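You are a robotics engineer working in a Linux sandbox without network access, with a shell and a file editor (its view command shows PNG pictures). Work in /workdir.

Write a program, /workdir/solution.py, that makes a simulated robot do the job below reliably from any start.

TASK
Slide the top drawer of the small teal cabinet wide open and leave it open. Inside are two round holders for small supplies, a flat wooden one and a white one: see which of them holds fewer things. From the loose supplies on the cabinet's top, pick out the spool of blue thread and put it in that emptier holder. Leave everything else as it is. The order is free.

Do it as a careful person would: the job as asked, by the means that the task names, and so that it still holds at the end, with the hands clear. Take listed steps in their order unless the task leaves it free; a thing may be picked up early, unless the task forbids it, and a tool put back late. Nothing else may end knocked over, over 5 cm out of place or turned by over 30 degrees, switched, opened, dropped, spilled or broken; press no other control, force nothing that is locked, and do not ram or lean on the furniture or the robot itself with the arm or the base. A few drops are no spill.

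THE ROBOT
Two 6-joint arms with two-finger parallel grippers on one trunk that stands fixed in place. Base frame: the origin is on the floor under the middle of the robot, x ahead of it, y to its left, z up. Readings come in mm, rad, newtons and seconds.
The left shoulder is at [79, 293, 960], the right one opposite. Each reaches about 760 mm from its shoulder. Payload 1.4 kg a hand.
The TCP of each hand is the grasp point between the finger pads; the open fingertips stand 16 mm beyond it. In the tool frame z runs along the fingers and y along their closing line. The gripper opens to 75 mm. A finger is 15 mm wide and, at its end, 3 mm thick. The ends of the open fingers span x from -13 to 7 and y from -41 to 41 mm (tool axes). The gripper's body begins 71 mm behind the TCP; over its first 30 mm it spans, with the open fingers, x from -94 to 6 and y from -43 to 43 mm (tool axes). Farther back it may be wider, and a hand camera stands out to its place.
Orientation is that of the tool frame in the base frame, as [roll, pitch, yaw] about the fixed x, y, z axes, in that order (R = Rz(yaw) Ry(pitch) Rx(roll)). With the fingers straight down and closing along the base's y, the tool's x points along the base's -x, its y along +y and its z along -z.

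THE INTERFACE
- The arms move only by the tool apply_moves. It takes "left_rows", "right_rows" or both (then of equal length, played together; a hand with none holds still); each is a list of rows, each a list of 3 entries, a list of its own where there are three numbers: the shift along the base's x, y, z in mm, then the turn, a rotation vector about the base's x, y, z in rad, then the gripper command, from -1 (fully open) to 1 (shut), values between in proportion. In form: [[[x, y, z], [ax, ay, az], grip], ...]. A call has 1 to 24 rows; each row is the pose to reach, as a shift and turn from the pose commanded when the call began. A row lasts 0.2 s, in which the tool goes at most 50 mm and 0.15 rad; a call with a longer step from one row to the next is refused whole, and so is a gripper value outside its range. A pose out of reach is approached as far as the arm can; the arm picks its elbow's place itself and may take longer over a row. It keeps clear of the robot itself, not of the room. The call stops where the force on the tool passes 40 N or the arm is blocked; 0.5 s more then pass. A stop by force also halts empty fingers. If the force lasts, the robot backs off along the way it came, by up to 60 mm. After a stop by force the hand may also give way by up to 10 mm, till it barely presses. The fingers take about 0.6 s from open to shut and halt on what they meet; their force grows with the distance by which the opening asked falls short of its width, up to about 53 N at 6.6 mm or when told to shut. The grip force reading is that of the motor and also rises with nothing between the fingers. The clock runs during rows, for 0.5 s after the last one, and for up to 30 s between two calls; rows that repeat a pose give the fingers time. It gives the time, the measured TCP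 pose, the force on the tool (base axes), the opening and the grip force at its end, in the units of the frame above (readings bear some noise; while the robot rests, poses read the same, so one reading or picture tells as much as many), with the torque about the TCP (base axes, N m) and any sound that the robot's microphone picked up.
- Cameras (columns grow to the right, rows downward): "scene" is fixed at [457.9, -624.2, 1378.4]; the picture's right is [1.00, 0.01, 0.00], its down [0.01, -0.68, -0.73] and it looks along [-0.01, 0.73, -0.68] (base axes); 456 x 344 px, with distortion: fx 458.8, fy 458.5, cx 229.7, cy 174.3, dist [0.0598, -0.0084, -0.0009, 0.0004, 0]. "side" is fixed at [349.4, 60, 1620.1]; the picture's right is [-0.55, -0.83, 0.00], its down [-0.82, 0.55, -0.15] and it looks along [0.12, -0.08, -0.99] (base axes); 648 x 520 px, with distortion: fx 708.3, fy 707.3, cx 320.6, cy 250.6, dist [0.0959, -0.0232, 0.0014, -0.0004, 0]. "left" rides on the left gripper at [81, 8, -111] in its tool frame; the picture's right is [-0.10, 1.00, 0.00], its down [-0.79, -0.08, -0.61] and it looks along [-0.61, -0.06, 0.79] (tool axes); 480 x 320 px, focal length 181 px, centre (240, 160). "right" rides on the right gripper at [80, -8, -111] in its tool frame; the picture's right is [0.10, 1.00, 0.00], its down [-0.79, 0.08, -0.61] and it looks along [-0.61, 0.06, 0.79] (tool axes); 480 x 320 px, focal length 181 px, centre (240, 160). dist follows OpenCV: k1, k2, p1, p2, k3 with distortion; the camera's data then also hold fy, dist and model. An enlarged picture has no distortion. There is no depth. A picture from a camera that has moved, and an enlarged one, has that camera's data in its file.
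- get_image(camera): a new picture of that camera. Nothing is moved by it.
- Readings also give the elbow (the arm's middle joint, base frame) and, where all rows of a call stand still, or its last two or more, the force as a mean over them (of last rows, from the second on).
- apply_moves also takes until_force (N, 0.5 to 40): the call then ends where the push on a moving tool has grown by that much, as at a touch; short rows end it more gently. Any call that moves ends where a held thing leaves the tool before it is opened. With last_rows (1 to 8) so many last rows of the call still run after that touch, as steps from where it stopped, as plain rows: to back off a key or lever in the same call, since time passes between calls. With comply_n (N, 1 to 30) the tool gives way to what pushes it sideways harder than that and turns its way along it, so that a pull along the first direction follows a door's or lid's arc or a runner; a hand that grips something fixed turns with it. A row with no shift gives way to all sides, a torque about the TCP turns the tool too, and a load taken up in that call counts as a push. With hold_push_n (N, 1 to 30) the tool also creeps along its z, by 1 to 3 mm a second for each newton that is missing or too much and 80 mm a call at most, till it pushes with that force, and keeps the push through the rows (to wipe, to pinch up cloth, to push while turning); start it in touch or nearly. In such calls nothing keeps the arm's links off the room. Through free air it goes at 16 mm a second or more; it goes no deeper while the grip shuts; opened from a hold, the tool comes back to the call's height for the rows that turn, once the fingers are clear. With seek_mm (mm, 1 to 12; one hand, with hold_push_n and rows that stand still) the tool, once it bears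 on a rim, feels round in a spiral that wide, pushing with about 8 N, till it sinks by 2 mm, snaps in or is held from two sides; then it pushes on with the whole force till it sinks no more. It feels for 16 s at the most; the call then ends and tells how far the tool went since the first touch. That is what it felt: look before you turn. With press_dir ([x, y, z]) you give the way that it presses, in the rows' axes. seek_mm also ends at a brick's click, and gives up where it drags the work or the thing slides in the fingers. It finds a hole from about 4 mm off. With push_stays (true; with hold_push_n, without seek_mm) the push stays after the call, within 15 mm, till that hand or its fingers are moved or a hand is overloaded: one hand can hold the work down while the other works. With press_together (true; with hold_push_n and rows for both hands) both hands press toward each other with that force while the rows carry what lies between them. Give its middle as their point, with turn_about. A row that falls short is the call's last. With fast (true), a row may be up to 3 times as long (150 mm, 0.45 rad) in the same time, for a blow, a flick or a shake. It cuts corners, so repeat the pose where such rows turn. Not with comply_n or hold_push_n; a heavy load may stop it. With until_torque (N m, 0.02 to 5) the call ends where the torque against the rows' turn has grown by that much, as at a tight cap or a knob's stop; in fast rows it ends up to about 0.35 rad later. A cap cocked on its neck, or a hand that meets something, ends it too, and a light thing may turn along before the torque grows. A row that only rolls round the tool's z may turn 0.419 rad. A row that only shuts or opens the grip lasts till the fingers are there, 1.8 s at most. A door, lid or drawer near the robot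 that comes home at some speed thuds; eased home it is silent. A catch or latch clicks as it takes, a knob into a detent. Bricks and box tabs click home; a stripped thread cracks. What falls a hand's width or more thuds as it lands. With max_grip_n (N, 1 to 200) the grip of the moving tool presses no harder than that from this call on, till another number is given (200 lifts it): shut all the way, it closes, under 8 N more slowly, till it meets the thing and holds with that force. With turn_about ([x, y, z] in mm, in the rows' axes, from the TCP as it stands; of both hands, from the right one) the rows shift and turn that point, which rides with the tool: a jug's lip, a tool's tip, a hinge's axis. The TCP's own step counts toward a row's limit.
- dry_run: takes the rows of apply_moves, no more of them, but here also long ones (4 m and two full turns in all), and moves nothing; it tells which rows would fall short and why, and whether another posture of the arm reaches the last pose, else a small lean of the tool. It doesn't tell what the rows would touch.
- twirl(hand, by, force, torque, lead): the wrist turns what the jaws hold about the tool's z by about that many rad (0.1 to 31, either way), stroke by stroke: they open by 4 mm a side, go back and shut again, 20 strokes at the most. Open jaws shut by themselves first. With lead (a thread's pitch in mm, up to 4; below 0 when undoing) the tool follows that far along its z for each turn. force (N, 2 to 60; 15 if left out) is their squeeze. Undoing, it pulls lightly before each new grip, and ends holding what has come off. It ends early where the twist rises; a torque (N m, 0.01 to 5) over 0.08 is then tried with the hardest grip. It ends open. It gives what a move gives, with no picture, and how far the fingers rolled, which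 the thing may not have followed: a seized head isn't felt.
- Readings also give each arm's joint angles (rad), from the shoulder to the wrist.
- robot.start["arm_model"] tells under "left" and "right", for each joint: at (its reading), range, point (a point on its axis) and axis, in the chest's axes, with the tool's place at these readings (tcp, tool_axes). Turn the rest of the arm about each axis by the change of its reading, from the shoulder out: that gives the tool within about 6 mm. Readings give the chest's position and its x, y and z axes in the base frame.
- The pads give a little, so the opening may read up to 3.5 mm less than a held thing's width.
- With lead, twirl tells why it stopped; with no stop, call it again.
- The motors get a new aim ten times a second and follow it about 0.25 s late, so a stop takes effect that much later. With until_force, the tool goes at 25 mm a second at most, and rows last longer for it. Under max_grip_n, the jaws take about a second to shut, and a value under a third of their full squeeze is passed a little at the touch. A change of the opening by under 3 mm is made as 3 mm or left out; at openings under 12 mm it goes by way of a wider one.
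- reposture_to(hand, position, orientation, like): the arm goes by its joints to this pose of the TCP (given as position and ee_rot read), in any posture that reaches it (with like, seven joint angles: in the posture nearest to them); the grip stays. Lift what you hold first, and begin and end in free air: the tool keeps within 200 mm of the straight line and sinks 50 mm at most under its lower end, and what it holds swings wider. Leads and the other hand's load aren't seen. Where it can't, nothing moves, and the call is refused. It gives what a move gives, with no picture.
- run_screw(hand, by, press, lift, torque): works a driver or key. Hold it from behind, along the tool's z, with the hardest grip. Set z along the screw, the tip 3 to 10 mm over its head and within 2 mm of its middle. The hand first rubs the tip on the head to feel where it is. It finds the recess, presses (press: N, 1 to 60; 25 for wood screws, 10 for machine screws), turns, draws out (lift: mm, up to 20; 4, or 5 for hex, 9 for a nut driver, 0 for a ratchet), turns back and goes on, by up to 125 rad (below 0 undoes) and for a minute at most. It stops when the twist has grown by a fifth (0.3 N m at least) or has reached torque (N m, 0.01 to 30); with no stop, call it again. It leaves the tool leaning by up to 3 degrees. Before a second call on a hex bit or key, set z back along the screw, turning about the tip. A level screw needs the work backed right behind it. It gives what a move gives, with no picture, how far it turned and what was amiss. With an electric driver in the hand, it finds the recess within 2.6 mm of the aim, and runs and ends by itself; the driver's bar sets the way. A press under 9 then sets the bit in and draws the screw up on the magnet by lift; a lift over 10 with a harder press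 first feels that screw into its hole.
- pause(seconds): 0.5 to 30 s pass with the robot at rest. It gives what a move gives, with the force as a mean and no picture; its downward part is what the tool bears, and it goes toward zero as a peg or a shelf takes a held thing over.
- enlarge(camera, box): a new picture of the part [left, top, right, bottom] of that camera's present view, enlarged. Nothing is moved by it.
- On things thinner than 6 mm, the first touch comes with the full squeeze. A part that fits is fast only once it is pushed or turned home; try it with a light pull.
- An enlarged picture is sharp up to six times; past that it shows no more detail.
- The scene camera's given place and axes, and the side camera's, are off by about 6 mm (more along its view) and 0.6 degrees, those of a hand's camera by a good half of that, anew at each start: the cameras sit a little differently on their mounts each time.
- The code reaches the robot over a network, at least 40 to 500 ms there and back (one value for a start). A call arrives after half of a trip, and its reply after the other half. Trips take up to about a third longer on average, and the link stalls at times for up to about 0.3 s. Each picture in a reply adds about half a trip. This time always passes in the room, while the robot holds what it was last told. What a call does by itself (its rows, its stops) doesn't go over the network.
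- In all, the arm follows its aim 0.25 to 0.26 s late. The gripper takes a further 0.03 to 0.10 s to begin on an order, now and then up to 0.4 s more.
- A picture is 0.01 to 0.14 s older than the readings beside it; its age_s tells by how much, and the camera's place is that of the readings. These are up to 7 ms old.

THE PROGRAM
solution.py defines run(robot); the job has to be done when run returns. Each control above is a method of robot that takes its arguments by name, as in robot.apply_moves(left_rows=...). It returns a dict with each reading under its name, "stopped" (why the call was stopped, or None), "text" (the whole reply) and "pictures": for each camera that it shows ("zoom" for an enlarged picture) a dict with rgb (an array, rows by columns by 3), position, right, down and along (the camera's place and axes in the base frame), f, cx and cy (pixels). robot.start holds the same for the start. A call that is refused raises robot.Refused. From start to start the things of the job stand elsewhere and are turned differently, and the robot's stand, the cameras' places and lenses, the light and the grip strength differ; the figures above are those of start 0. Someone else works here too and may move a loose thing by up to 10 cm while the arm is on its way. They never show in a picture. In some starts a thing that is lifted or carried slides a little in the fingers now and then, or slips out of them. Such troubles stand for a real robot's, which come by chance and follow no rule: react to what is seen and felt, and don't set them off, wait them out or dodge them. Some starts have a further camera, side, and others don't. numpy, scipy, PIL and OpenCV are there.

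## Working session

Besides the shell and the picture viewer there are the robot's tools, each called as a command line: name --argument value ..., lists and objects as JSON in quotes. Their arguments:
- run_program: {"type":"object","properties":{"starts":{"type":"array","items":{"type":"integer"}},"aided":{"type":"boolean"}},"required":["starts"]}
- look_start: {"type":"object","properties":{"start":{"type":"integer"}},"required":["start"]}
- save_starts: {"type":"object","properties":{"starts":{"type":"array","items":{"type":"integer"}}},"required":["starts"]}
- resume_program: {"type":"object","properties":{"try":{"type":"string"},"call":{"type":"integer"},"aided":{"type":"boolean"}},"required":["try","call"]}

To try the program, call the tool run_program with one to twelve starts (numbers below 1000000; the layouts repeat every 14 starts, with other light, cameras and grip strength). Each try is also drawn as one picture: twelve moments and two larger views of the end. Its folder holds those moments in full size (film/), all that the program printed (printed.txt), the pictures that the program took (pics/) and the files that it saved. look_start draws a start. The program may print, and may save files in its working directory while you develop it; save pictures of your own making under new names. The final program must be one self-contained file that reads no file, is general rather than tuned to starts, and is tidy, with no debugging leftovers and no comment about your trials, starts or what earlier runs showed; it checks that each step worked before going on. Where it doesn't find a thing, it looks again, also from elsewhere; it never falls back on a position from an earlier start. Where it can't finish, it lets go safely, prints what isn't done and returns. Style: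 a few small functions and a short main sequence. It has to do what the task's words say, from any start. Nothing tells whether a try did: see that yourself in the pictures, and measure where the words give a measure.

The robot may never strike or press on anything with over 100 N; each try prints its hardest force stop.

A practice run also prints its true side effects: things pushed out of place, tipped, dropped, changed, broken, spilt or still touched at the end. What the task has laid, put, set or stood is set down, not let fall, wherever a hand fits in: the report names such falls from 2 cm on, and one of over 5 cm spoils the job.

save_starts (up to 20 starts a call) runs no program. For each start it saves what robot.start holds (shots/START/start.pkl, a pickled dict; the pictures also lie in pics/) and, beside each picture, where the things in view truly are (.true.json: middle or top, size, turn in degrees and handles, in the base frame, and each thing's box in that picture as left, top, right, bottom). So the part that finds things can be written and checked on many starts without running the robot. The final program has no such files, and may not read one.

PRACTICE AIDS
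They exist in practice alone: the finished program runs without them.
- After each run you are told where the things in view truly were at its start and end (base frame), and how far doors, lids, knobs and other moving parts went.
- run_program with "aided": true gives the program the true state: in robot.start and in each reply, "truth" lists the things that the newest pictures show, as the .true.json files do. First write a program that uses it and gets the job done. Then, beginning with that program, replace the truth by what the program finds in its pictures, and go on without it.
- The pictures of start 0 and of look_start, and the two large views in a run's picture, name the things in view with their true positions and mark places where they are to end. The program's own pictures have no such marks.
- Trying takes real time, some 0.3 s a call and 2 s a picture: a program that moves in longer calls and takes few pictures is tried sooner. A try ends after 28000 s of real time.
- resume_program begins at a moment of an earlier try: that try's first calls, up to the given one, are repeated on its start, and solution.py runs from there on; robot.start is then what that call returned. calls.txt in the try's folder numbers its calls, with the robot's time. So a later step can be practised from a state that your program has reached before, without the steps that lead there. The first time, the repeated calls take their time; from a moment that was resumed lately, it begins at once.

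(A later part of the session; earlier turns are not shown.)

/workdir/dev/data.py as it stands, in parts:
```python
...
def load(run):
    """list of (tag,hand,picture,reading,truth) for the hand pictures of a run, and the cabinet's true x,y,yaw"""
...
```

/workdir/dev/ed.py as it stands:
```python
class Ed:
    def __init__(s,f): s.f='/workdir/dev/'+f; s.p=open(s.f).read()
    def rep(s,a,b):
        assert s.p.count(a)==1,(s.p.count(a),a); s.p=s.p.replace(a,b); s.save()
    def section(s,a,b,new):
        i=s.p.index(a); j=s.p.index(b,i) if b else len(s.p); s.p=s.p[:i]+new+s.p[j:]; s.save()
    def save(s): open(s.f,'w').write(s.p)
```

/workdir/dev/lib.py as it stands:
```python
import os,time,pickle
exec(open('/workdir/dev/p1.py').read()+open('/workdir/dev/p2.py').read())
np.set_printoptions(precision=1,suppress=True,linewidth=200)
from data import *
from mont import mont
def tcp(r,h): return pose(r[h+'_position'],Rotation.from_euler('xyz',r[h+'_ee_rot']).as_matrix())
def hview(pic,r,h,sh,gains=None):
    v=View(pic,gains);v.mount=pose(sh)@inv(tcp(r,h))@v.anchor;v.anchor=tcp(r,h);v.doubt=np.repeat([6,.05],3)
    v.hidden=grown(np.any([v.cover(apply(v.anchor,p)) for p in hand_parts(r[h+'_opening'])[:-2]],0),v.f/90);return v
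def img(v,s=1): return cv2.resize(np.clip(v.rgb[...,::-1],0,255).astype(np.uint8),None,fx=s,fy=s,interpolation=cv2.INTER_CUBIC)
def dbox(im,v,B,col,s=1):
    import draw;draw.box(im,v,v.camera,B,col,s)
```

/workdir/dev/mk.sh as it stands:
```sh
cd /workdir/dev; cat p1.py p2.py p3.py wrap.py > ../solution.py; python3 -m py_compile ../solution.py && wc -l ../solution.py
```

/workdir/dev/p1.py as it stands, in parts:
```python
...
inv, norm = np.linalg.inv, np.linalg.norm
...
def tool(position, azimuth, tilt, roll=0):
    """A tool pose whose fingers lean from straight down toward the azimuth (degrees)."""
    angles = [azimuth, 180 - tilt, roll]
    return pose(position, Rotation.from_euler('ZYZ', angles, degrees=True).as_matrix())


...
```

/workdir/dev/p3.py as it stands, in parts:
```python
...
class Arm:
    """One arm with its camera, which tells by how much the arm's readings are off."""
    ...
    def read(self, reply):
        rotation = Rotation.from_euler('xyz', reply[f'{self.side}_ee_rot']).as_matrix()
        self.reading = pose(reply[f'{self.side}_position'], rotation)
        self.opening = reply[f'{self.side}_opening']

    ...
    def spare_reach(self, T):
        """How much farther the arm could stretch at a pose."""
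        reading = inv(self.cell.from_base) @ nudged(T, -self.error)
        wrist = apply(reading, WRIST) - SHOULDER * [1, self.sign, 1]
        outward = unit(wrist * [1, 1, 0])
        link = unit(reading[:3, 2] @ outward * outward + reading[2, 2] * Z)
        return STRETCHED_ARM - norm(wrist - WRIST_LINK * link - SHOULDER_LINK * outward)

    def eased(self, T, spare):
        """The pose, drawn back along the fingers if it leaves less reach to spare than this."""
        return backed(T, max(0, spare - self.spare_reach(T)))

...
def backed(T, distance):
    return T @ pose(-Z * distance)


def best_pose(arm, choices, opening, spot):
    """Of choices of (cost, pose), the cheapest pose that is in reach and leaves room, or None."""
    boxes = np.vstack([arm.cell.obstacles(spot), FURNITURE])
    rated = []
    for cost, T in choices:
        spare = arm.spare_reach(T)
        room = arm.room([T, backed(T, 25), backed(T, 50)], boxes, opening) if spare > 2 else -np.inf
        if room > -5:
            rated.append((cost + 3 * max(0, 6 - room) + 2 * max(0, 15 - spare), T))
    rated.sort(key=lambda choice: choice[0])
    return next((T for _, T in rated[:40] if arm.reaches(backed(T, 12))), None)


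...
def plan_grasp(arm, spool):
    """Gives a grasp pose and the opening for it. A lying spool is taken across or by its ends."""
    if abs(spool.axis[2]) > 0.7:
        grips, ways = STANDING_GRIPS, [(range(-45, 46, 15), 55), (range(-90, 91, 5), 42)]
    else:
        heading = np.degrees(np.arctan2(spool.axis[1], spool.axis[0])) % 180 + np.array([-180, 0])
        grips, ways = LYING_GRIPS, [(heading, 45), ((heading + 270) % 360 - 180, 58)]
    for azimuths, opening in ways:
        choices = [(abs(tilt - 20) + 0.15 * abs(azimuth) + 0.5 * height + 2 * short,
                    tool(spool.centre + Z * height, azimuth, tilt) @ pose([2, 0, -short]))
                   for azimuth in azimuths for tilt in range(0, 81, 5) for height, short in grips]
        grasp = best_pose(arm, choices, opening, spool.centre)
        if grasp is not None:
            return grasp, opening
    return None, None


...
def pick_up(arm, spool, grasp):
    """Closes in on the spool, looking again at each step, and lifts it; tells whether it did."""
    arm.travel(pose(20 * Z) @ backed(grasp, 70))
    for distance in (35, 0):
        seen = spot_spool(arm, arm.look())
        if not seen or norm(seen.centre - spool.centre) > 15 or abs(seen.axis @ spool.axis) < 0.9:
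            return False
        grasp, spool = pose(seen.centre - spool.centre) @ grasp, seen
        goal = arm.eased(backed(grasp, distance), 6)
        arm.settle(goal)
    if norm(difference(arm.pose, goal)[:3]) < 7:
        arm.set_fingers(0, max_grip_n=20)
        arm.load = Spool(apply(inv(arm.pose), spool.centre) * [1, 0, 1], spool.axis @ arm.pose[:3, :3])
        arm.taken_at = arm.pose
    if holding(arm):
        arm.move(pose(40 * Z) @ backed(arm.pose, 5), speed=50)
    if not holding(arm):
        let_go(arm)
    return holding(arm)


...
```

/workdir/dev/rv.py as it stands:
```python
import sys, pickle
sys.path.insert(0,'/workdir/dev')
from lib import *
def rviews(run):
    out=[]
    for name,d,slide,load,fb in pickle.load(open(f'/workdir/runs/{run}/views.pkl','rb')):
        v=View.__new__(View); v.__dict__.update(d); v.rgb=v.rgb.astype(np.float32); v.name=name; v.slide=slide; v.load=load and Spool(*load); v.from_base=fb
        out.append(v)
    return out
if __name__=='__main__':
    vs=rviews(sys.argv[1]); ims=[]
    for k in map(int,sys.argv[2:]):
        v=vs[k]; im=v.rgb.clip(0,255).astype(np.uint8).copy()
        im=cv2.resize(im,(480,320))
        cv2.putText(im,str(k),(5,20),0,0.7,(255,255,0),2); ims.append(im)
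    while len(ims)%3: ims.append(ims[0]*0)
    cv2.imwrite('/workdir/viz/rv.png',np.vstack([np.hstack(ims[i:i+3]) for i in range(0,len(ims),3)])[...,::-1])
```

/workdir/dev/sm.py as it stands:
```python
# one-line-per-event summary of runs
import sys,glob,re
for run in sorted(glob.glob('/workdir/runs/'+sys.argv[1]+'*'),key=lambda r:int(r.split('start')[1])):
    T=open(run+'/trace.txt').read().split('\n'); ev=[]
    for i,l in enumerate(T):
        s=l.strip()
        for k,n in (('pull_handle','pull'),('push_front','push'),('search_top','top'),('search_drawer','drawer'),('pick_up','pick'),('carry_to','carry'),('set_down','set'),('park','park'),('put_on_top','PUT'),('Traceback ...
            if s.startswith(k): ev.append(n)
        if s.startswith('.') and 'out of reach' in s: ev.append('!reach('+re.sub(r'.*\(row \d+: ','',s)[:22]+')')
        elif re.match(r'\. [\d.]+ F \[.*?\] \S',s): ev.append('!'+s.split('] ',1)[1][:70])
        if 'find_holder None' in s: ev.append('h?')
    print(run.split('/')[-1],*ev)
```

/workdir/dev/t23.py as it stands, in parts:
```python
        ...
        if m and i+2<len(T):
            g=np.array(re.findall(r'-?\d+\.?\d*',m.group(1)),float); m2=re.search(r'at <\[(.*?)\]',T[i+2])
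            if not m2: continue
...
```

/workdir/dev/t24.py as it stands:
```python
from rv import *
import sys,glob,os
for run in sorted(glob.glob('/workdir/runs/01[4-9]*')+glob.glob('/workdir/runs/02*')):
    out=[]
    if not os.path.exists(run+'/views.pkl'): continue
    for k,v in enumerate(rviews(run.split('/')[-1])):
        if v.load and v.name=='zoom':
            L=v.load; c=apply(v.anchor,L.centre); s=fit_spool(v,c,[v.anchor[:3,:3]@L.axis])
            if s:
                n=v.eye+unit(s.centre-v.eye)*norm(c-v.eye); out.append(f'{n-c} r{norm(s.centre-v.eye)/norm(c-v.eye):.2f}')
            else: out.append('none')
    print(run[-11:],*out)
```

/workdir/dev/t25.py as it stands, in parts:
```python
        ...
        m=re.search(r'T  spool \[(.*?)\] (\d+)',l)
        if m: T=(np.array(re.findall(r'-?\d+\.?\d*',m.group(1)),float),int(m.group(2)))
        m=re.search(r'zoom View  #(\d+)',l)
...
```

run_program --starts '[43,44,46,47,51,52]' --aided true

```text
start 43: the program ran to its end; ended at 111 s after 80 calls; force stops 0; side effects: thread spool on the floor; picture: runs/021_start43/film.png
truly, at the start (base frame, mm): top stationery cabinet drawer middle [678.0, 10.0, 537.0], slid to 0.0 (shut 0.0, open 315.0); thread spool middle [584.0, 105.0, 641.0], turned 113.0 degrees; embossing folder lid middle [412.0, -325.0, 810.0], turned to -0.0 degrees (shut 0.0, open 78.0); press bed middle [416.0, -325.0, 804.0], slid to 0.0 (shut 0.0, open 165.0); steel roller middle [500.0, -325.0, 829.0], turned to 0.0 degrees (shut 0.0, open 360.0); crank embossing press middle [500.0, -325.0, 822.0], turned -90.0 degrees; cream note paper middle [255.0, -350.0, 760.0], its own corners [[201.0, -280.0, 760.0], [201.0, -420.0, 760.0], [309.0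, -420.0, 760.0], [309.0, -280.0, 760.0]], 100% lying open; press crank middle [500.0, -427.0, 891.0], turned to 0.0 degrees (shut 0.0, open 360.0); eraser middle [620.0, -93.0, 626.0], turned -90.0 degrees; glue stick middle [700.0, -103.0, 668.0], turned -90.0 degrees
truly, at the end (base frame, mm): top stationery cabinet drawer middle [374.0, 10.0, 537.0], slid to 303.4 (shut 0.0, open 315.0); thread spool middle [250.0, 466.0, 14.0], turned -148.0 degrees; button dish middle [338.0, -35.0, 526.0], turned -90.0 degrees; embossing folder lid middle [412.0, -325.0, 810.0], turned to -0.0 degrees (shut 0.0, open 78.0); press bed middle [416.0, -325.0, 804.0], slid to 0.0 (shut 0.0, open 165.0); cream note paper middle [255.0, -350.0, 760.0], its own corners [[201.0, -280.0, 760.0], [201.0, -420.0, 760.0], [309.0, -420.0, 760.0], [309.0, -280.0, 760.0]], 100% lying open; steel roller middle [500.0, -325.0, 829.0], turned to 0.0 degrees (shut 0.0, open 360.0); crank embossing press middle [500.0, -325.0, 822.0], turned -90.0 degrees; punch lever middle [585.0, -580.0, 833.0], turned to -0.0 degrees (shut 0.0, open 15.0); punch catch drawer middle [549.0, -580.0, 767.0], slid to 0.0 (shut 0.0, open 100.0)
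truly, parts that move: top stationery cabinet drawer slides from 0 (shut) to 315 (open) mm: 0 at the start, 0 to 303.4 on the way, 303.4 at the end; embossing folder lid turns from 0 (shut) to 78 (open) degrees: -0 at the start, -0 to -0 on the way, -0 at the end; press bed slides from 0 (shut) to 165 (open) mm: 0 at the start, 0 to 0 on the way, 0 at the end; steel roller turns from 0 (shut) to 360 (open) degrees: 0 at the start, 0 to 0 on the way, 0 at the end; press crank turns from 0 (shut) to 360 (open) degrees: 0 at the start, 0 to 0 on the way, 0 at the end; punch lever turns from 0 (shut) to 15 (open) degrees: -0 at the start, -0 to -0 on the way, -0 at the end; punch catch drawer slides from 0 (shut) to 100 (open) mm: 0 at the start, 0 to 0 on the way, 0 at the end; second stationery cabinet drawer slides from 0 (shut) to 315 (open) mm: 0 at the start, 0 to 0 on the way, 0 at the end
The wooden holder has 3 things, the white one 0.
INJECT lift [ 56.6  99.5 679.4]
Not done: the spool of blue thread was not found.

start 44: the program ran to its end; ended at 99 s after 65 calls; force stops 0; side effects: thread spool was dropped, not set down; picture: runs/021_start44/film.png
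truly, at the start (base frame, mm): top stationery cabinet drawer middle [543.0, 415.0, 537.0], slid to 0.0 (shut 0.0, open 315.0); thread spool middle [530.0, 407.0, 641.0], turned 137.0 degrees; cream note paper middle [499.0, -138.0, 760.0], its own corners [[411.0, -127.0, 760.0], [510.0, -226.0, 760.0], [586.0, -149.0, 760.0], [487.0, -50.0, 760.0]], 100% lying open; embossing folder lid middle [592.0, -9.0, 810.0], turned to -0.0 degrees (shut 0.0, open 78.0); press bed middle [595.0, -6.0, 804.0], slid to 0.0 (shut 0.0, open 165.0); steel roller middle [654.0, 53.0, 829.0], turned to 0.0 degrees (shut 0.0, open 360.0); crank embossing press middle [654.0, 53.0, 822.0], turned -45.0 degrees
truly, at the end (base frame, mm): top stationery cabinet drawer middle [328.0, 201.0, 537.0], slid to 303.8 (shut 0.0, open 315.0); thread spool middle [418.0, 241.0, 538.0], turned 123.0 degrees; button dish middle [416.0, 239.0, 526.0], turned -134.0 degrees; cream note paper middle [499.0, -138.0, 760.0], its own corners [[411.0, -127.0, 760.0], [510.0, -226.0, 760.0], [586.0, -149.0, 760.0], [487.0, -50.0, 760.0]], 100% lying open; button middle [262.0, 234.0, 543.0], turned -45.0 degrees; button middle [275.0, 200.0, 543.0], turned -45.0 degrees; button middle [243.0, 210.0, 543.0], turned -45.0 degrees; lid middle [262.0, 213.0, 528.0], turned -45.0 degrees; embossing folder lid middle [592.0, -9.0, 810.0], turned to -0.0 degrees (shut 0.0, open 78.0)
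truly, parts that move: top stationery cabinet drawer slides from 0 (shut) to 315 (open) mm: 0 at the start, 0 to 303.8 on the way, 303.8 at the end; embossing folder lid turns from 0 (shut) to 78 (open) degrees: -0 at the start, -0 to -0 on the way, -0 at the end; press bed slides from 0 (shut) to 165 (open) mm: 0 at the start, 0 to 0 on the way, 0 at the end; steel roller turns from 0 (shut) to 360 (open) degrees: 0 at the start, 0 to 0 on the way, 0 at the end; second stationery cabinet drawer slides from 0 (shut) to 315 (open) mm: 0 at the start, 0 to 0 on the way, 0 at the end; third stationery cabinet drawer slides from 0 (shut) to 315 (open) mm: 0 at the start, 0 to 0 on the way, 0 at the end; fourth stationery cabinet drawer slides from 0 (shut) to 315 (open) mm: 0 at the start, 0 to 0 on the way, 0 at the end; fifth stationery cabinet drawer slides from 0 (shut) to 315 (open) mm: 0 at the start, 0 to 0 on the way, 0 at the end
The wooden holder has 3 things, the white one 0.
INJECT drawer [-17.8 -42.8 690.4]
Done: the drawer is open by 306 mm and the spool is in the white holder.

start 46: the program ran to its end; ended at 148 s after 85 calls; force stops 0; side effects: yellow button tipped; yellow button was pushed out of place; picture: runs/021_start46/film.png
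truly, at the start (base frame, mm): top stationery cabinet drawer middle [728.0, 10.0, 537.0], slid to 0.0 (shut 0.0, open 315.0); thread spool middle [647.0, 91.0, 641.0], turned 158.0 degrees; embossing folder lid middle [462.0, -325.0, 810.0], turned to -0.0 degrees (shut 0.0, open 78.0); press bed middle [466.0, -325.0, 804.0], slid to 0.0 (shut 0.0, open 165.0); cream note paper middle [305.0, -350.0, 760.0], its own corners [[251.0, -280.0, 760.0], [251.0, -420.0, 760.0], [359.0, -420.0, 760.0], [359.0, -280.0, 760.0]], 100% lying open; steel roller middle [550.0, -325.0, 829.0], turned to 0.0 degrees (shut 0.0, open 360.0); crank embossing press middle [550.0, -325.0, 822.0], turned -90.0 degrees; eraser middle [729.0, -50.0, 626.0], turned -90.0 degrees
truly, at the end (base frame, mm): top stationery cabinet drawer middle [419.0, 10.0, 537.0], slid to 309.1 (shut 0.0, open 315.0); thread spool middle [346.0, 69.0, 552.0], turned 128.0 degrees; button dish middle [382.0, -35.0, 526.0], turned -90.0 degrees; cream note paper middle [305.0, -350.0, 760.0], its own corners [[251.0, -280.0, 760.0], [251.0, -420.0, 760.0], [359.0, -420.0, 760.0], [359.0, -280.0, 760.0]], 100% lying open; embossing folder lid middle [462.0, -325.0, 810.0], turned to -0.0 degrees (shut 0.0, open 78.0); press bed middle [466.0, -325.0, 804.0], slid to 0.0 (shut 0.0, open 165.0); steel roller middle [550.0, -325.0, 829.0], turned to 0.0 degrees (shut 0.0, open 360.0); crank embossing press middle [550.0, -325.0, 822.0], turned -90.0 degrees
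truly, parts that move: top stationery cabinet drawer slides from 0 (shut) to 315 (open) mm: 0 at the start, 0 to 309.1 on the way, 309.1 at the end; embossing folder lid turns from 0 (shut) to 78 (open) degrees: -0 at the start, -0 to -0 on the way, -0 at the end; press bed slides from 0 (shut) to 165 (open) mm: 0 at the start, 0 to 0 on the way, 0 at the end; steel roller turns from 0 (shut) to 360 (open) degrees: 0 at the start, 0 to 0 on the way, 0 at the end; second stationery cabinet drawer slides from 0 (shut) to 315 (open) mm: 0 at the start, 0 to 0 on the way, 0 at the end; third stationery cabinet drawer slides from 0 (shut) to 315 (open) mm: 0 at the start, 0 to 0 on the way, 0 at the end; fourth stationery cabinet drawer slides from 0 (shut) to 315 (open) mm: 0 at the start, 0 to 0 on the way, 0 at the end; fifth stationery cabinet drawer slides from 0 (shut) to 315 (open) mm: 0 at the start, 0 to 0 on the way, 0 at the end
The wooden holder has 3 things, the white one 0.
INJECT drawer [-109.4   51.8  691.3]
Not done: the spool is out of reach, or there is no room to take it.

start 47: the program ran to its end; ended at 169 s after 101 calls; force stops 0; side effects: none; picture: runs/021_start47/film.png
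truly, at the start (base frame, mm): top stationery cabinet drawer middle [628.0, -40.0, 537.0], slid to 0.0 (shut 0.0, open 315.0); thread spool middle [548.0, -16.0, 641.0], turned 17.0 degrees; embossing folder lid middle [362.0, -375.0, 810.0], turned to -0.0 degrees (shut 0.0, open 78.0); press bed middle [366.0, -375.0, 804.0], slid to 0.0 (shut 0.0, open 165.0); steel roller middle [450.0, -375.0, 829.0], turned to 0.0 degrees (shut 0.0, open 360.0); crank embossing press middle [450.0, -375.0, 822.0], turned -90.0 degrees; cream note paper middle [205.0, -400.0, 760.0], its own corners [[151.0, -330.0, 760.0], [151.0, -470.0, 760.0], [259.0, -470.0, 760.0], [259.0, -330.0, 760.0]], 100% lying open; eraser middle [624.0, -100.0, 626.0], turned -90.0 degrees; glue stick middle [704.0, -110.0, 668.0], turned -90.0 degrees
truly, at the end (base frame, mm): top stationery cabinet drawer middle [319.0, -40.0, 537.0], slid to 308.2 (shut 0.0, open 315.0); thread spool middle [279.0, -114.0, 537.0], turned 103.0 degrees; button dish middle [278.0, -90.0, 526.0], turned -89.0 degrees; embossing folder lid middle [362.0, -375.0, 810.0], turned to -0.0 degrees (shut 0.0, open 78.0); press bed middle [366.0, -375.0, 804.0], slid to 0.0 (shut 0.0, open 165.0); steel roller middle [450.0, -375.0, 829.0], turned to 0.0 degrees (shut 0.0, open 360.0); crank embossing press middle [450.0, -375.0, 822.0], turned -90.0 degrees; cream note paper middle [205.0, -400.0, 760.0], its own corners [[151.0, -330.0, 760.0], [151.0, -470.0, 760.0], [259.0, -470.0, 760.0], [259.0, -330.0, 760.0]], 100% lying open; press crank middle [450.0, -477.0, 891.0], turned to 0.0 degrees (shut 0.0, open 360.0); punch lever middle [535.0, -630.0, 833.0], turned to -0.0 degrees (shut 0.0, open 15.0);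 punch catch drawer middle [499.0, -630.0, 767.0], slid to 0.0 (shut 0.0, open 100.0)
truly, parts that move: top stationery cabinet drawer slides from 0 (shut) to 315 (open) mm: 0 at the start, 0 to 308.2 on the way, 308.2 at the end; embossing folder lid turns from 0 (shut) to 78 (open) degrees: -0 at the start, -0 to -0 on the way, -0 at the end; press bed slides from 0 (shut) to 165 (open) mm: 0 at the start, 0 to 0 on the way, 0 at the end; steel roller turns from 0 (shut) to 360 (open) degrees: 0 at the start, 0 to 0 on the way, 0 at the end; second stationery cabinet drawer slides from 0 (shut) to 315 (open) mm: 0 at the start, 0 to 0 on the way, 0 at the end; third stationery cabinet drawer slides from 0 (shut) to 315 (open) mm: 0 at the start, 0 to 0 on the way, 0 at the end; fourth stationery cabinet drawer slides from 0 (shut) to 315 (open) mm: 0 at the start, 0 to 0 on the way, 0 at the end; fifth stationery cabinet drawer slides from 0 (shut) to 315 (open) mm: 0 at the start, 0 to 0 on the way, 0 at the end
The wooden holder has 3 things, the white one 0.
INJECT topple [ 66.2  22.3 663.3]
Done: the drawer is open by 314 mm and the spool is in the white holder.

start 51: the program ran to its end; ended at 222 s after 150 calls; force stops 0; side effects: none; picture: runs/021_start51/film.png
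truly, at the start (base frame, mm): top stationery cabinet drawer middle [678.0, 10.0, 537.0], slid to 0.0 (shut 0.0, open 315.0); thread spool middle [602.0, 15.0, 641.0], turned -80.0 degrees; embossing folder lid middle [412.0, -325.0, 810.0], turned to -0.0 degrees (shut 0.0, open 78.0); press bed middle [416.0, -325.0, 804.0], slid to 0.0 (shut 0.0, open 165.0); steel roller middle [500.0, -325.0, 829.0], turned to 0.0 degrees (shut 0.0, open 360.0); crank embossing press middle [500.0, -325.0, 822.0], turned -90.0 degrees; cream note paper middle [255.0, -350.0, 760.0], its own corners [[201.0, -280.0, 760.0], [201.0, -420.0, 760.0], [309.0, -420.0, 760.0], [309.0, -280.0, 760.0]], 100% lying open; press crank middle [500.0, -427.0, 891.0], turned to 0.0 degrees (shut 0.0, open 360.0); eraser middle [655.0, -50.0, 626.0], turned -90.0 degrees; glue stick middle [735.0, -60.0, 668.0], turned -90.0 degrees; punch catch drawer middle [549.0, -580.0, 767.0], slid to 0.0 (shut 0.0, open 100.0)
truly, at the end (base frame, mm): top stationery cabinet drawer middle [370.0, 10.0, 537.0], slid to 308.0 (shut 0.0, open 315.0); thread spool middle [335.0, -34.0, 545.0], turned 49.0 degrees; button dish middle [333.0, -35.0, 526.0], turned -90.0 degrees; embossing folder lid middle [412.0, -325.0, 810.0], turned to -0.0 degrees (shut 0.0, open 78.0); press bed middle [416.0, -325.0, 804.0], slid to 0.0 (shut 0.0, open 165.0); cream note paper middle [255.0, -350.0, 760.0], its own corners [[201.0, -280.0, 760.0], [201.0, -420.0, 760.0], [309.0, -420.0, 760.0], [309.0, -280.0, 760.0]], 100% lying open; steel roller middle [500.0, -325.0, 829.0], turned to 0.0 degrees (shut 0.0, open 360.0); press crank middle [500.0, -427.0, 891.0], turned to 0.0 degrees (shut 0.0, open 360.0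); crank embossing press middle [500.0, -325.0, 822.0], turned -90.0 degrees; punch lever middle [585.0, -580.0, 833.0], turned to -0.0 degrees (shut 0.0, open 15.0); punch catch drawer middle [549.0, -580.0, 767.0], slid to 0.0 (shut 0.0, open 100.0)
truly, parts that move: top stationery cabinet drawer slides from 0 (shut) to 315 (open) mm: 0 at the start, 0 to 308 on the way, 308 at the end; embossing folder lid turns from 0 (shut) to 78 (open) degrees: -0 at the start, -0 to -0 on the way, -0 at the end; press bed slides from 0 (shut) to 165 (open) mm: 0 at the start, 0 to 0 on the way, 0 at the end; steel roller turns from 0 (shut) to 360 (open) degrees: 0 at the start, 0 to 0 on the way, 0 at the end; press crank turns from 0 (shut) to 360 (open) degrees: 0 at the start, 0 to 0 on the way, 0 at the end; punch catch drawer slides from 0 (shut) to 100 (open) mm: 0 at the start, 0 to 0 on the way, 0 at the end; punch lever turns from 0 (shut) to 15 (open) degrees: -0 at the start, -0 to -0 on the way, -0 at the end; second stationery cabinet drawer slides from 0 (shut) to 315 (open) mm: 0 at the start, 0 to 0 on the way, 0 at the end
The wooden holder has 3 things, the white one 0.
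INJECT drawer [-81.5  38.4 690.7]
Done: the drawer is open by 312 mm and the spool is in the white holder.

start 52: the program ran to its end; ended at 167 s after 128 calls; force stops 2, the hardest at 40 N; side effects: none; picture: runs/021_start52/film.png
truly, at the start (base frame, mm): top stationery cabinet drawer middle [678.0, 10.0, 537.0], slid to 0.0 (shut 0.0, open 315.0); thread spool middle [671.0, 23.0, 641.0], turned -27.0 degrees; embossing folder lid middle [412.0, -325.0, 810.0], turned to -0.0 degrees (shut 0.0, open 78.0); press bed middle [416.0, -325.0, 804.0], slid to 0.0 (shut 0.0, open 165.0); steel roller middle [500.0, -325.0, 829.0], turned to 0.0 degrees (shut 0.0, open 360.0); crank embossing press middle [500.0, -325.0, 822.0], turned -90.0 degrees; cream note paper middle [255.0, -350.0, 760.0], its own corners [[201.0, -280.0, 760.0], [201.0, -420.0, 760.0], [309.0, -420.0, 760.0], [309.0, -280.0, 760.0]], 100% lying open; press crank middle [500.0, -427.0, 891.0], turned to 0.0 degrees (shut 0.0, open 360.0); eraser middle [620.0, -15.0, 626.0], turned -90.0 degrees; pink washi tape roll middle [710.0, 85.0, 627.0], turned -90.0 degrees; glue stick middle [700.0, -25.0, 668.0], turned -90.0 degrees
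truly, at the end (base frame, mm): top stationery cabinet drawer middle [371.0, 10.0, 537.0], slid to 306.9 (shut 0.0, open 315.0); thread spool middle [618.0, -79.0, 634.0], turned -65.0 degrees; button dish middle [334.0, -35.0, 526.0], turned -90.0 degrees; embossing folder lid middle [412.0, -325.0, 810.0], turned to -0.0 degrees (shut 0.0, open 78.0); press bed middle [416.0, -325.0, 804.0], slid to 0.0 (shut 0.0, open 165.0); cream note paper middle [255.0, -350.0, 760.0], its own corners [[201.0, -280.0, 760.0], [201.0, -420.0, 760.0], [309.0, -420.0, 760.0], [309.0, -280.0, 760.0]], 100% lying open; steel roller middle [500.0, -325.0, 829.0], turned to 0.0 degrees (shut 0.0, open 360.0); crank embossing press middle [500.0, -325.0, 822.0], turned -90.0 degrees
truly, parts that move: top stationery cabinet drawer slides from 0 (shut) to 315 (open) mm: 0 at the start, 0 to 306.9 on the way, 306.9 at the end; embossing folder lid turns from 0 (shut) to 78 (open) degrees: -0 at the start, -0 to -0 on the way, -0 at the end; press bed slides from 0 (shut) to 165 (open) mm: 0 at the start, 0 to 0 on the way, 0 at the end; steel roller turns from 0 (shut) to 360 (open) degrees: 0 at the start, 0 to 0 on the way, 0 at the end; press crank turns from 0 (shut) to 360 (open) degrees: 0 at the start, 0 to 0 on the way, 0 at the end; punch lever turns from 0 (shut) to 15 (open) degrees: -0 at the start, -0 to -0 on the way, -0 at the end; punch catch drawer slides from 0 (shut) to 100 (open) mm: 0 at the start, 0 to 0 on the way, 0 at the end; second stationery cabinet drawer slides from 0 (shut) to 315 (open) mm: 0 at the start, 0 to 0 on the way, 0 at the end
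The wooden holder has 3 things, the white one 0.
INJECT topple [153.3 -49.7 721.4]
Not done: the spool is out of reach, or there is no room to take it.
```

```bash
cd /workdir; python3 dev/sm.py 021 | cut -c1-400; for r in 46 52; do echo == $r; grep -A1 "plan_grasp\|clutter_boxes" runs/021_start$r/trace.txt | sed -e 's/  */ /g' -e 's/\. /./g' | grep -v "^--" | paste - - | cut -c1-260; done; grep -B12 -A12 "stopped" runs/021_start52/trace.txt | sed -e 's/  */ /g' -e 's/\. /./g' | cut -c1-170 | head -50
```

```text
021_start43 park pull push top pick carry top drawer park
021_start44 park pull push top pick carry top park
021_start46 park pull push top pick carry top park top park
021_start47 park pull push top pick carry top pick carry !stopped in row 7 (right hand): the held thing left the tool; the comma top drawer park
021_start51 park pull push top pick top park top pick carry top pick carry h? set top drawer park
021_start52 park pull push top pick top park top pick !reach(the arm is stretched; ) !stopped in row 3 (right hand): the force on the tool passed its limit  carry top pick !stopped in row 1 (right hand): the force on the tool passed its limit  top park top park
== 46
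 => clutter_boxes [[221, 17, 620, 288, 63, 638], [143, -94, 620, 180, -27, 638], [224, -88, 620, 291, -60, 638], [224, -76, 620, 243, -60, 720]] 	 => Spool[[ 75.2 82.3 641.5], [0.0.1.]] 
 plan_grasp left Spool[[ 75.2 82.3 641.5], [0.0.1.]] 	 => [<[ 73.7 82.3 647.2] z[ 64.0.-77.]>,55] 
 => clutter_boxes [[221, 20, 620, 285, 63, 638], [140, -94, 620, 177, -27, 638], [224, -85, 620, 282, -60, 638], [224, -76, 620, 240, -60, 720]] 	 => Spool[[-236.53.1 526.6], [0.9 0.3 0.]] 
 plan_grasp left Spool[[-236.53.1 526.6], [0.9 0.3 0.]] 	 => [None,None] 
 => clutter_boxes [[221, 17, 620, 291, 66, 638], [143, -91, 620, 180, -27, 638], [224, -82, 620, 312, -57, 638], [224, -79, 620, 240, -60, 720]] 	 => Spool[[-235.8 68.9 529.3], [0.9 0.5 0.]] 
 plan_grasp right Spool[[-235.8 68.9 529.3], [0.9 0.5 0.]] 	 => [None,None] 
== 52
 => clutter_boxes [[164, 53, 620, 228, 99, 638], [83, -58, 620, 120, 6, 638], [167, -46, 620, 216, -24, 638], [167, -40, 620, 180, -24, 720]] 	 => Spool[[153.1 12.6 641.7], [0.0.1.]] 
 plan_grasp left Spool[[153.1 12.6 641.7], [0.0.1.]] 	 => [<[152.12.9 653.] z[ 79.-21.-57.]>,55] 
 => clutter_boxes [[164, 53, 620, 225, 99, 638], [83, -61, 620, 120, 6, 638], [164, -79, 620, 243, -24, 638], [164, -40, 620, 180, -24, 720]] 	 => Spool[[142.1 -58.5 641.4], [0.0.1.]] 
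 => clutter_boxes [[161, 53, 620, 237, 102, 638], [80, -52, 620, 111, 9, 638], [167, -43, 620, 204, -24, 638]] 	 => Spool[[136.3 -52.6 641.5], [0.0.1.]] 
 plan_grasp right Spool[[136.3 -52.6 641.5], [0.0.1.]] 	 => [<[134.9 -53.647.2] z[ 62.17.-77.]>,55] 
 => clutter_boxes [[164, 53, 620, 225, 102, 638], [83, -55, 620, 120, 9, 638], [164, -46, 620, 225, -24, 638], [164, -46, 620, 177, -27, 720]] 	 => Spool[[ 93.8 -91.2 634.5], [0.9 0.3 0.]] 
 plan_grasp right Spool[[ 93.8 -91.2 634.5], [0.9 0.3 0.]] 	 => [<[ 92.1 -91.9 639.7] z[ 40.14.-91.]>,45] 
 => clutter_boxes [[161, 53, 620, 225, 102, 638], [83, -52, 620, 117, 12, 638], [164, -46, 620, 222, -24, 638], [164, -46, 620, 177, -27, 720]] 	 => Spool[[ 97.5 -89.8 633.], [0.9 0.5 0.]] 
 plan_grasp right Spool[[ 97.5 -89.8 633.], [0.9 0.5 0.]] 	 => [None,None] 
 => clutter_boxes [[164, 53, 620, 225, 99, 638], [86, -52, 620, 120, 12, 638], [164, -46, 620, 216, -24, 638], [164, -40, 620, 180, -24, 720]] 	 => Spool[[ 94.8 -90.4 633.7], [0.9 0.3 0.]] 
 plan_grasp left Spool[[ 94.8 -90.4 633.7], [0.9 0.3 0.]] 	 => [None,None] 
 .98.9 F [-2.6, -2.6, -0.1] 
 => True at <[142.3 -55.9 650.1] z[ 62.16.-77.]> open 55.1
 .102.0 F [8.4, 4.3, 0.2] 
 => set_fingers None at <[142.5 -55.9 650.6] z[ 62.17.-77.]> open 26.2
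 move right <[139.5 -56.7 694.4] z[ 62.17.-77.]> {'speed': 50}
 .103.8 F [7.7, 3.7, -3.3] 
 => True at <[138.-57.6 690.9] z[ 61.16.-78.]> open 26.2
 => True 
 move right <[153.4 -53.2 655.9] z[-18.-5.-98.]> 
 .104.8 F [-9.4, -3.7, 3.7] ['right hand out of reach, approached as far as the arm can: row 2 (row 2: the arm is stretched; short by 6.0 mm and 0.14 rad)']
 => False at <[153.3 -49.7 721.4] z[ 60.17.-78.]> open 26.2
 INJECT topple
 .106.4 F [-5.4, -2.6, -1.3] stopped in row 3 (right hand): the force on the tool passed its limit at 40 N (the readings are from after the stop); the commanded pose is n
 .107.8 F [-2.3, -1.6, -0.6] 
 .112.0 F [-10.4, -3.8, 0.8] 
 carry_to_holder Cell white [0 0 0] 
 plan_release right [-185.9 -42.523.] 
 => <[-185.4 -41.9 552.2] z[ 57.0.-82.]> 
 move right <[-185.4 -41.9 627.2] z[ 57.0.-82.]> 80 
 .117.4 F [1.1, -0.9, 2.7] 
 => True at <[-182.7 -38.5 630.1] z[ 58.-1.-81.]> open 0.0
 => False 
 search_top Cell 
 move right <[ 10.-10.790.] z[ 57.0.-82.]> 150 
 .120.8 F [-0.5, 0.1, 0.8] 
--
 => look View err [ -0.-20.7 -5.5 -1.9 5.9 2.3] pose <[ 83.4 -98.2 673.5] z[ 39.12.-91.]> #35
 spot_spool right View 
 => zoom View #36
 => fit_spool Spool[[102.5 -91.7 636.1], [0.9 0.5 0.]] 
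 => Spool[[103.8 -91.2 635.], [0.9 0.5 0.]] 
 move right <[101.6 -92.641.3] z[ 40.14.-91.]> 60 
 .134.3 F [-11.8, -5.1, 8.6] 
 => True at <[115.8 -85.5 667.6] z[ 45.16.-88.]> open 45.1
 move right <[101.6 -92.641.3] z[ 40.14.-91.]> 60 
 .135.7 F [-25.3, -10.3, 16.9] 
 => True at <[122.-82.4 666.8] z[ 46.17.-87.]> open 45.1
 move right <[101.6 -92.641.3] z[ 40.14.-91.]> 60 
 .136.4 F [9.0, 4.5, -4.0] stopped in row 1 (right hand): the force on the tool passed its limit at 40 N (the readings are from after the stop); the commanded pose is now
 => False at <[107.5 -89.1 645.] z[ 42.14.-90.]> open 45.1
 let_go right 
 .137.7 F [8.9, 4.6, -3.3] 
 => set_fingers None at <[110.1 -88.646.7] z[ 43.15.-89.]> open 62.9
 move right <[110.1 -88.711.7] z[ 43.15.-89.]> {'speed': 60}
 .139.7 F [9.1, 3.0, -2.9] 
 => True at <[114.4 -86.2 716.5] z[ 44.15.-88.]> open 62.9
 => False 
 search_top Cell 
 move right <[ 10.-10.790.] z[ 57.0.-82.]> 150 
 .142.5 F [6.4, 5.6, -0.8] 
```

```bash
cd /workdir; awk '/INJECT/{f=1} f' runs/021_start52/trace.txt | grep "^ *T \|look View" | sed -e 's/  */ /g' -e 's/\. /./g' | cut -c1-110 | head -16; python3 - <<'E'
import sys; sys.path.insert(0,'/workdir/dev')
from rv import *
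exec(open('/workdir/dev/p3.py').read())
vs=rviews('021_start52')
a=Arm.__new__(Arm); a.sign=-1; a.cell=type('C',(),{})(); a.cell.from_base=vs[35].from_base; a.error=np.array([0,-20.7,-5.5,-1.9/57.3,5.9/57.3,2.3/57.3])
print(inv(a.cell.from_base))
for p,t in (([101.6,-92,641.3],25),([115.8,-85.5,667.6],28.5),([122,-82.4,666.8],29.5),([107.5,-89.1,645],26),([83.4,-98.2,673.5],24)): print(p,a.spare_reach(tool(p,19,t)))
E
python3 dev/rv.py 021_start52 33 35 36
```

```text
 T spool [ 97.2 -85.6 634.] 90 n dish [-187.1 -43.526.] 0 306.9
 => look View err [ 2.6 -20.4 -11.8 -3.3 5.4 2.4] pose <[ 10.4 -16.5 795.8] z[ 51.8.-86.]> #29
 T spool [ 97.2 -85.6 634.] 90 n dish [-187.1 -43.526.] 0 306.9
 => look View err [ 2.9 -22.6 -9.5 -3.2 5.2 1.7] pose <[-97.9 -43.4 831.3] z[ 36.-6.-93.]> #31
 T spool [ 97.2 -85.6 634.] 90 306.9
 => look View err [ 7.8 -25.8 -13.7 -4.5 4.9 1.8] pose <[-98.45.1 783.5] z[ 64.-10.-76.]> #32
 T spool [ 97.2 -85.6 634.] 90 306.9
 => look View err [ 1.5 -21.-8.5 -0.9 5.6 2.6] pose <[ 60.7 -95.9 730.7] z[ 38.21.-90.]> #33
 T spool [ 97.2 -85.6 634.] 90 306.9
 => look View err [ -0.-20.7 -5.5 -1.9 5.9 2.3] pose <[ 83.4 -98.2 673.5] z[ 39.12.-91.]> #35
 T spool [ 97.2 -85.6 634.] 90 n dish [-187.1 -43.526.] 0 306.9
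 => look View err [ 3.3 -22.9 -10.6 -3.5.2.2] pose <[ 17.6 -8.3 791.2] z[ 52.9.-85.]> #37
 T spool [ 97.2 -85.6 634.] 90 n dish [-187.1 -43.526.] 0 306.9
 => look View err [ 3.4 -22.8 -9.8 -3.3 5.2 1.7] pose <[-99.4 -41.1 839.7] z[ 38.-6.-92.]> #39
 T spool [ 97.2 -85.6 634.] 90 306.9
 => look View err [ 8.2 -26.-13.8 -4.6 4.9 1.7] pose <[-96.46.8 784.4] z[ 64.-10.-76.]> #40
[[  1.     0.     0.   521.27]
 [ -0.     1.     0.     7.11]
 [  0.     0.     1.     0.  ]
 [  0.     0.     0.     1.  ]]
[101.6, -92, 641.3] 5.302283961720889
[115.8, -85.5, 667.6] 6.404380970353657
[122, -82.4, 666.8] 3.01577216867463
[107.5, -89.1, 645] 3.0663556065057946
[83.4, -98.2, 673.5] 24.917442491197164
```

View /workdir/viz/rv.png

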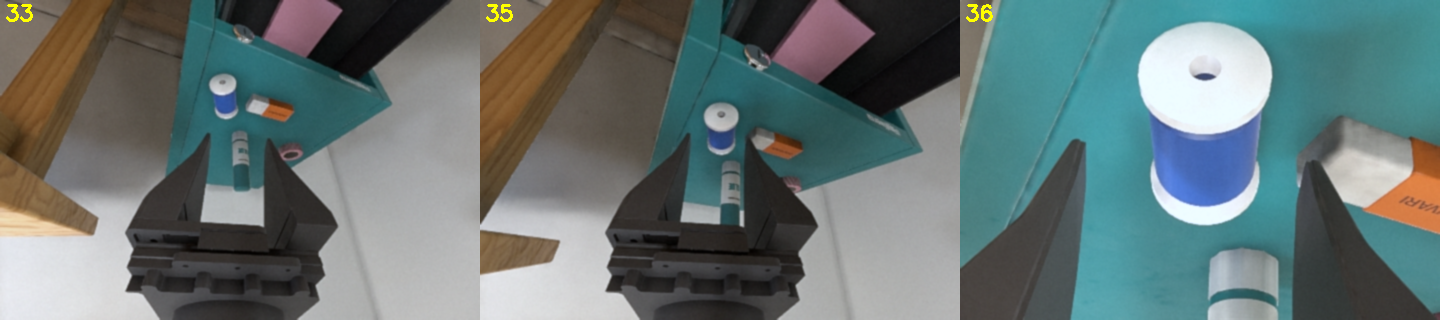

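```bash
cd /workdir; cat > dev/t27.py <<'E'
import sys,glob,re; sys.path.insert(0,'/workdir/dev')
from rv import *
exec(open('/workdir/dev/p3.py').read())
nums=lambda s: np.array(re.findall(r'-?\d+\.?\d*',s),float)
rows=[]
for f in glob.glob('/workdir/runs/01[3-9]*/trace.txt')+glob.glob('/workdir/runs/0[2-9]*/trace.txt'):
    T=open(f).read().split('\n'); L=pickle.load(open(f.replace('trace.txt','views.pkl'),'rb'))
    if len(L)<3: continue
    a=Arm.__new__(Arm); a.cell=type('C',(),{})(); a.cell.from_base=L[-1][4]; a.error=np.zeros(6); inpick=False; prev=None
    for i,l in enumerate(T):
        if l.startswith(' pick_up'): inpick=True
        elif re.match(r' [a-z]',l): inpick=False
        m=re.search(r'look View err \[(.*?)\]',l)
        if m: a.error=nums(m.group(1))/np.repeat([1,57.3],3)
        m=re.match(r'\s*move (\w+) <\[(.*?)\] z\[(.*?)\]> 60',l)
        if m and inpick:
            a.sign=1 if m.group(1)=='left' else -1; g=nums(m.group(2)); z=nums(m.group(3))/100
            G=tool(g,np.degrees(np.arctan2(z[1],z[0])),np.degrees(np.arctan2(np.hypot(z[0],z[1]),-z[2])))
            at=nums(re.search(r'at <\[(.*?)\]',T[i+2]).group(1)); F=nums(re.search(r'F \[(.*?)\]',T[i+1]).group(1))
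            rows.append((a.spare_reach(G),norm(at-g),norm(F),'stopped' in T[i+1]))
rows=np.array(rows)
for lo,hi in ((-9,3),(3,7),(7,11),(11,15),(15,20),(20,30),(30,50),(50,300)):
    m=(rows[:,0]>=lo)&(rows[:,0]<hi)
    if m.any(): print(lo,hi,m.sum(),'res',np.percentile(rows[m,1],[50,90,100]).round(1),'F',np.percentile(rows[m,2],[50,100]).round(0),'stops',rows[m,3].sum())
E
python3 dev/t27.py
```

```text
-9 3 10 res [14.2 72.7 74. ] F [10. 29.] stops 5.0
3 7 9 res [ 7.5 31.3 34. ] F [11. 32.] stops 1.0
7 11 18 res [ 3.2 12.6 16.5] F [10. 17.] stops 0.0
11 15 25 res [2.4 7.1 9.3] F [ 8. 15.] stops 0.0
15 20 15 res [1.9 3.  3.1] F [ 9. 16.] stops 0.0
20 30 47 res [ 2.5  5.6 17.6] F [ 7. 14.] stops 0.0
30 50 105 res [2.5 5.2 8.3] F [ 7. 14.] stops 0.0
50 300 73 res [ 2.2  6.  13.6] F [ 5. 11.] stops 0.0
```

```bash
cd /workdir; grep -B32 -A6 "held thing left" runs/021_start47/trace.txt | sed -e 's/  */ /g' -e 's/\. /./g' | cut -c1-250; grep -l "held thing left" runs/*/trace.txt; python3 dev/t24.py | tail -14
```

```text
 .127.6 F [0.0, 0.5, 0.6] 
 => True at <[-154.2 13.2 623.7] z[ 19.-3.-98.]> open 44.8
 T spool [-143.6 7.4 530.] 90 n dish [-192.2 -47.9 526.] 0 308.1
 => fit_views fit 0.00 slide 313 
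 => look View err [ 2.5 -3.4 0.4 -3.1 0.1 2.8] pose <[-156.5 14.7 626.4] z[ 20.-2.-98.]> #24
 spot_spool right View 
 => zoom View #25
 => fit_spool Spool[[-141.2 10.1 529.6], [1.0.0.]] 
 => Spool[[-140.9 10.1 529.1], [1.0.0.]] 
 move right <[-148.9 10.1 569.2] z[ 17.0.-98.]> 60 
 .131.2 F [-2.3, -1.4, 3.0] 
 => True at <[-149.1 8.8 569.9] z[ 17.-1.-99.]> open 44.8
 T spool [-143.6 7.4 530.] 90 n dish [-192.2 -47.9 526.] 0 308.1
 => fit_views fit 0.35 slide 313 
 => look View err [ 2.6 -2.9 -0.8 -2.7 0.5 3.1] pose <[-148.7 9.5 568.9] z[ 16.-0.-99.]> #26
 spot_spool right View 
 => zoom View #27
 => fit_spool Spool[[-141.9 11.2 528.9], [1.0.2 0.]] 
 => Spool[[-141.9 11.2 529.], [1.0.2 0.]] 
 move right <[-143.9 11.2 534.6] z[ 17.0.-98.]> 60 
 .134.4 F [-2.2, -0.7, 3.3] 
 => True at <[-144.7 12.2 534.4] z[ 17.0.-99.]> open 44.8
 .137.6 F [-2.1, -2.7, 3.6] 
 => set_fingers None at <[-144.2 13.1 533.8] z[ 17.0.-99.]> open 22.1
 move right <[-145.1 13.1 578.7] z[ 17.0.-99.]> {'speed': 50}
 .139.7 F [2.2, 3.5, -5.9] 
 => True at <[-149.5 5.9 570.3] z[ 16.-1.-99.]> open 22.1
 => True 
 carry_to_holder Cell white [0 0 0] 
 plan_release right [-187.8 -47.523.] 
 => <[-192.8 -47.6 545.6] z[ -0.0.-100.]> 
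 move right <[-192.8 -47.6 620.6] z[ -0.0.-100.]> 80 
 .143.2 F [-1.6, -1.2, 0.7] stopped in row 7 (right hand): the held thing left the tool; the commanded pose is now the measured one 
 => False at <[-191.4 -44.7 621.9] z[ 1.-1.-100.]> open 0.0
 => False 
 search_top Cell 
 move right <[ 10.-10.790.] z[ 57.0.-82.]> 150 
 .147.1 F [-0.1, 1.0, -2.1] 
 => True at <[ 2.8 -11.5 779.7] z[ 50.-1.-86.]> open 75.0
runs/021_start47/trace.txt
018_start49
018_start50
019_start48
019_start53
019_start54
020_start48 [-0.11  0.12 -0.28] r1.05 [-0.03  0.07 -0.07] r1.05
020_start53 [-0.26 -0.48  0.09] r1.01 [-0.48 -0.58 -0.14] r1.02
020_start54 [ 0.29 -0.04  1.38] r1.04 [ 0.03 -0.08  0.14] r1.05
021_start43
021_start44
021_start46
021_start47
021_start51 [-0.3   0.29 -0.4 ] r0.98 [0.02 0.15 0.03] r0.98
021_start52
```

```bash
cd /workdir; python3 - <<'E'
import pickle,glob,numpy as np
for f in sorted(glob.glob('shots/*/start.pkl'),key=lambda f:int(f.split('/')[1]))[::3]:
    s=pickle.load(open(f,'rb')); print(f.split('/')[1],s['chest position'],s['arm_model']['left']['point'][:2],s['left_position'],list(s['pictures']))
E
cd dev; python3 - <<'E'
from ed import Ed
e=Ed('p3.py')
e.rep("if spare > 2 else -np.inf","if spare > 4 else -np.inf")
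e.rep("rated.append((cost + 3 * max(0, 6 - room) + 2 * max(0, 15 - spare), T))","rated.append((cost + 3 * max(0, 6 - room) + 2 * max(0, 13 - spare) + max(0, 25 - spare) / 2, T))")
e.rep("arm.eased(backed(grasp, distance), 6)","arm.eased(backed(grasp, distance), 8)")
e.rep("[(heading, 45), ((heading + 270) % 360 - 180, 58)]","[((heading + 270) % 360 - 180, 60), (heading, 48)]")
E
echo '[]' > mode.json; sh mk.sh
```

```text
0 [0.1, -0.0, 959.9] [[60.0, 300.0, -40.9], [78.8, 293.1, 0.0]] [353.4, 177.9, 846.7] ['scene', 'right', 'left', 'side']
3 [-0.1, -0.0, 960.1] [[60.0, 300.0, -40.9], [78.3, 292.0, 0.0]] [366.9, 149.0, 935.2] ['scene', 'right', 'left', 'side']
6 [-0.1, 0.0, 960.2] [[60.0, 300.0, -40.9], [79.1, 293.9, 0.0]] [401.8, 178.8, 847.0] ['scene', 'right', 'left', 'side']
9 [-0.0, -0.0, 960.0] [[60.0, 300.0, -40.9], [78.2, 291.7, 0.0]] [369.2, 140.3, 913.0] ['scene', 'right', 'left', 'side']
12 [-0.1, -0.1, 960.0] [[60.0, 300.0, -40.9], [78.1, 291.4, 0.0]] [372.7, 132.1, 860.5] ['scene', 'right', 'left', 'side']
15 [-0.0, 0.3, 960.0] [[60.0, 300.0, -40.9], [79.1, 294.2, 0.0]] [341.4, 202.4, 926.7] ['scene', 'right', 'left', 'side']
18 [-0.0, 0.1, 960.1] [[60.0, 300.0, -40.9], [78.2, 291.8, 0.0]] [369.0, 143.3, 888.4] ['scene', 'right', 'left', 'side']
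21 [-0.0, 0.1, 960.1] [[60.0, 300.0, -40.9], [71.7, 283.8, 0.0]] [270.3, -47.8, 822.1] ['scene', 'right', 'left', 'side']
24 [-0.1, -0.1, 959.8] [[60.0, 300.0, -40.9], [78.5, 292.5, 0.0]] [360.8, 162.0, 882.2] ['scene', 'right', 'left', 'side']
27 [-0.0, -0.1, 959.8] [[60.0, 300.0, -40.9], [78.4, 292.1, 0.0]] [363.8, 152.2, 855.8] ['scene', 'right', 'left', 'side']
1002 [-0.2, -0.1, 960.0] [[60.0, 300.0, -40.9], [76.0, 287.9, 0.0]] [328.0, 66.6, 872.3] ['scene', 'right', 'left', 'side']
1005 [-0.0, -0.1, 960.0] [[60.0, 300.0, -40.9], [78.5, 292.3, 0.0]] [362.4, 157.1, 877.2] ['scene', 'right', 'left', 'side']
1058 ../solution.py
```

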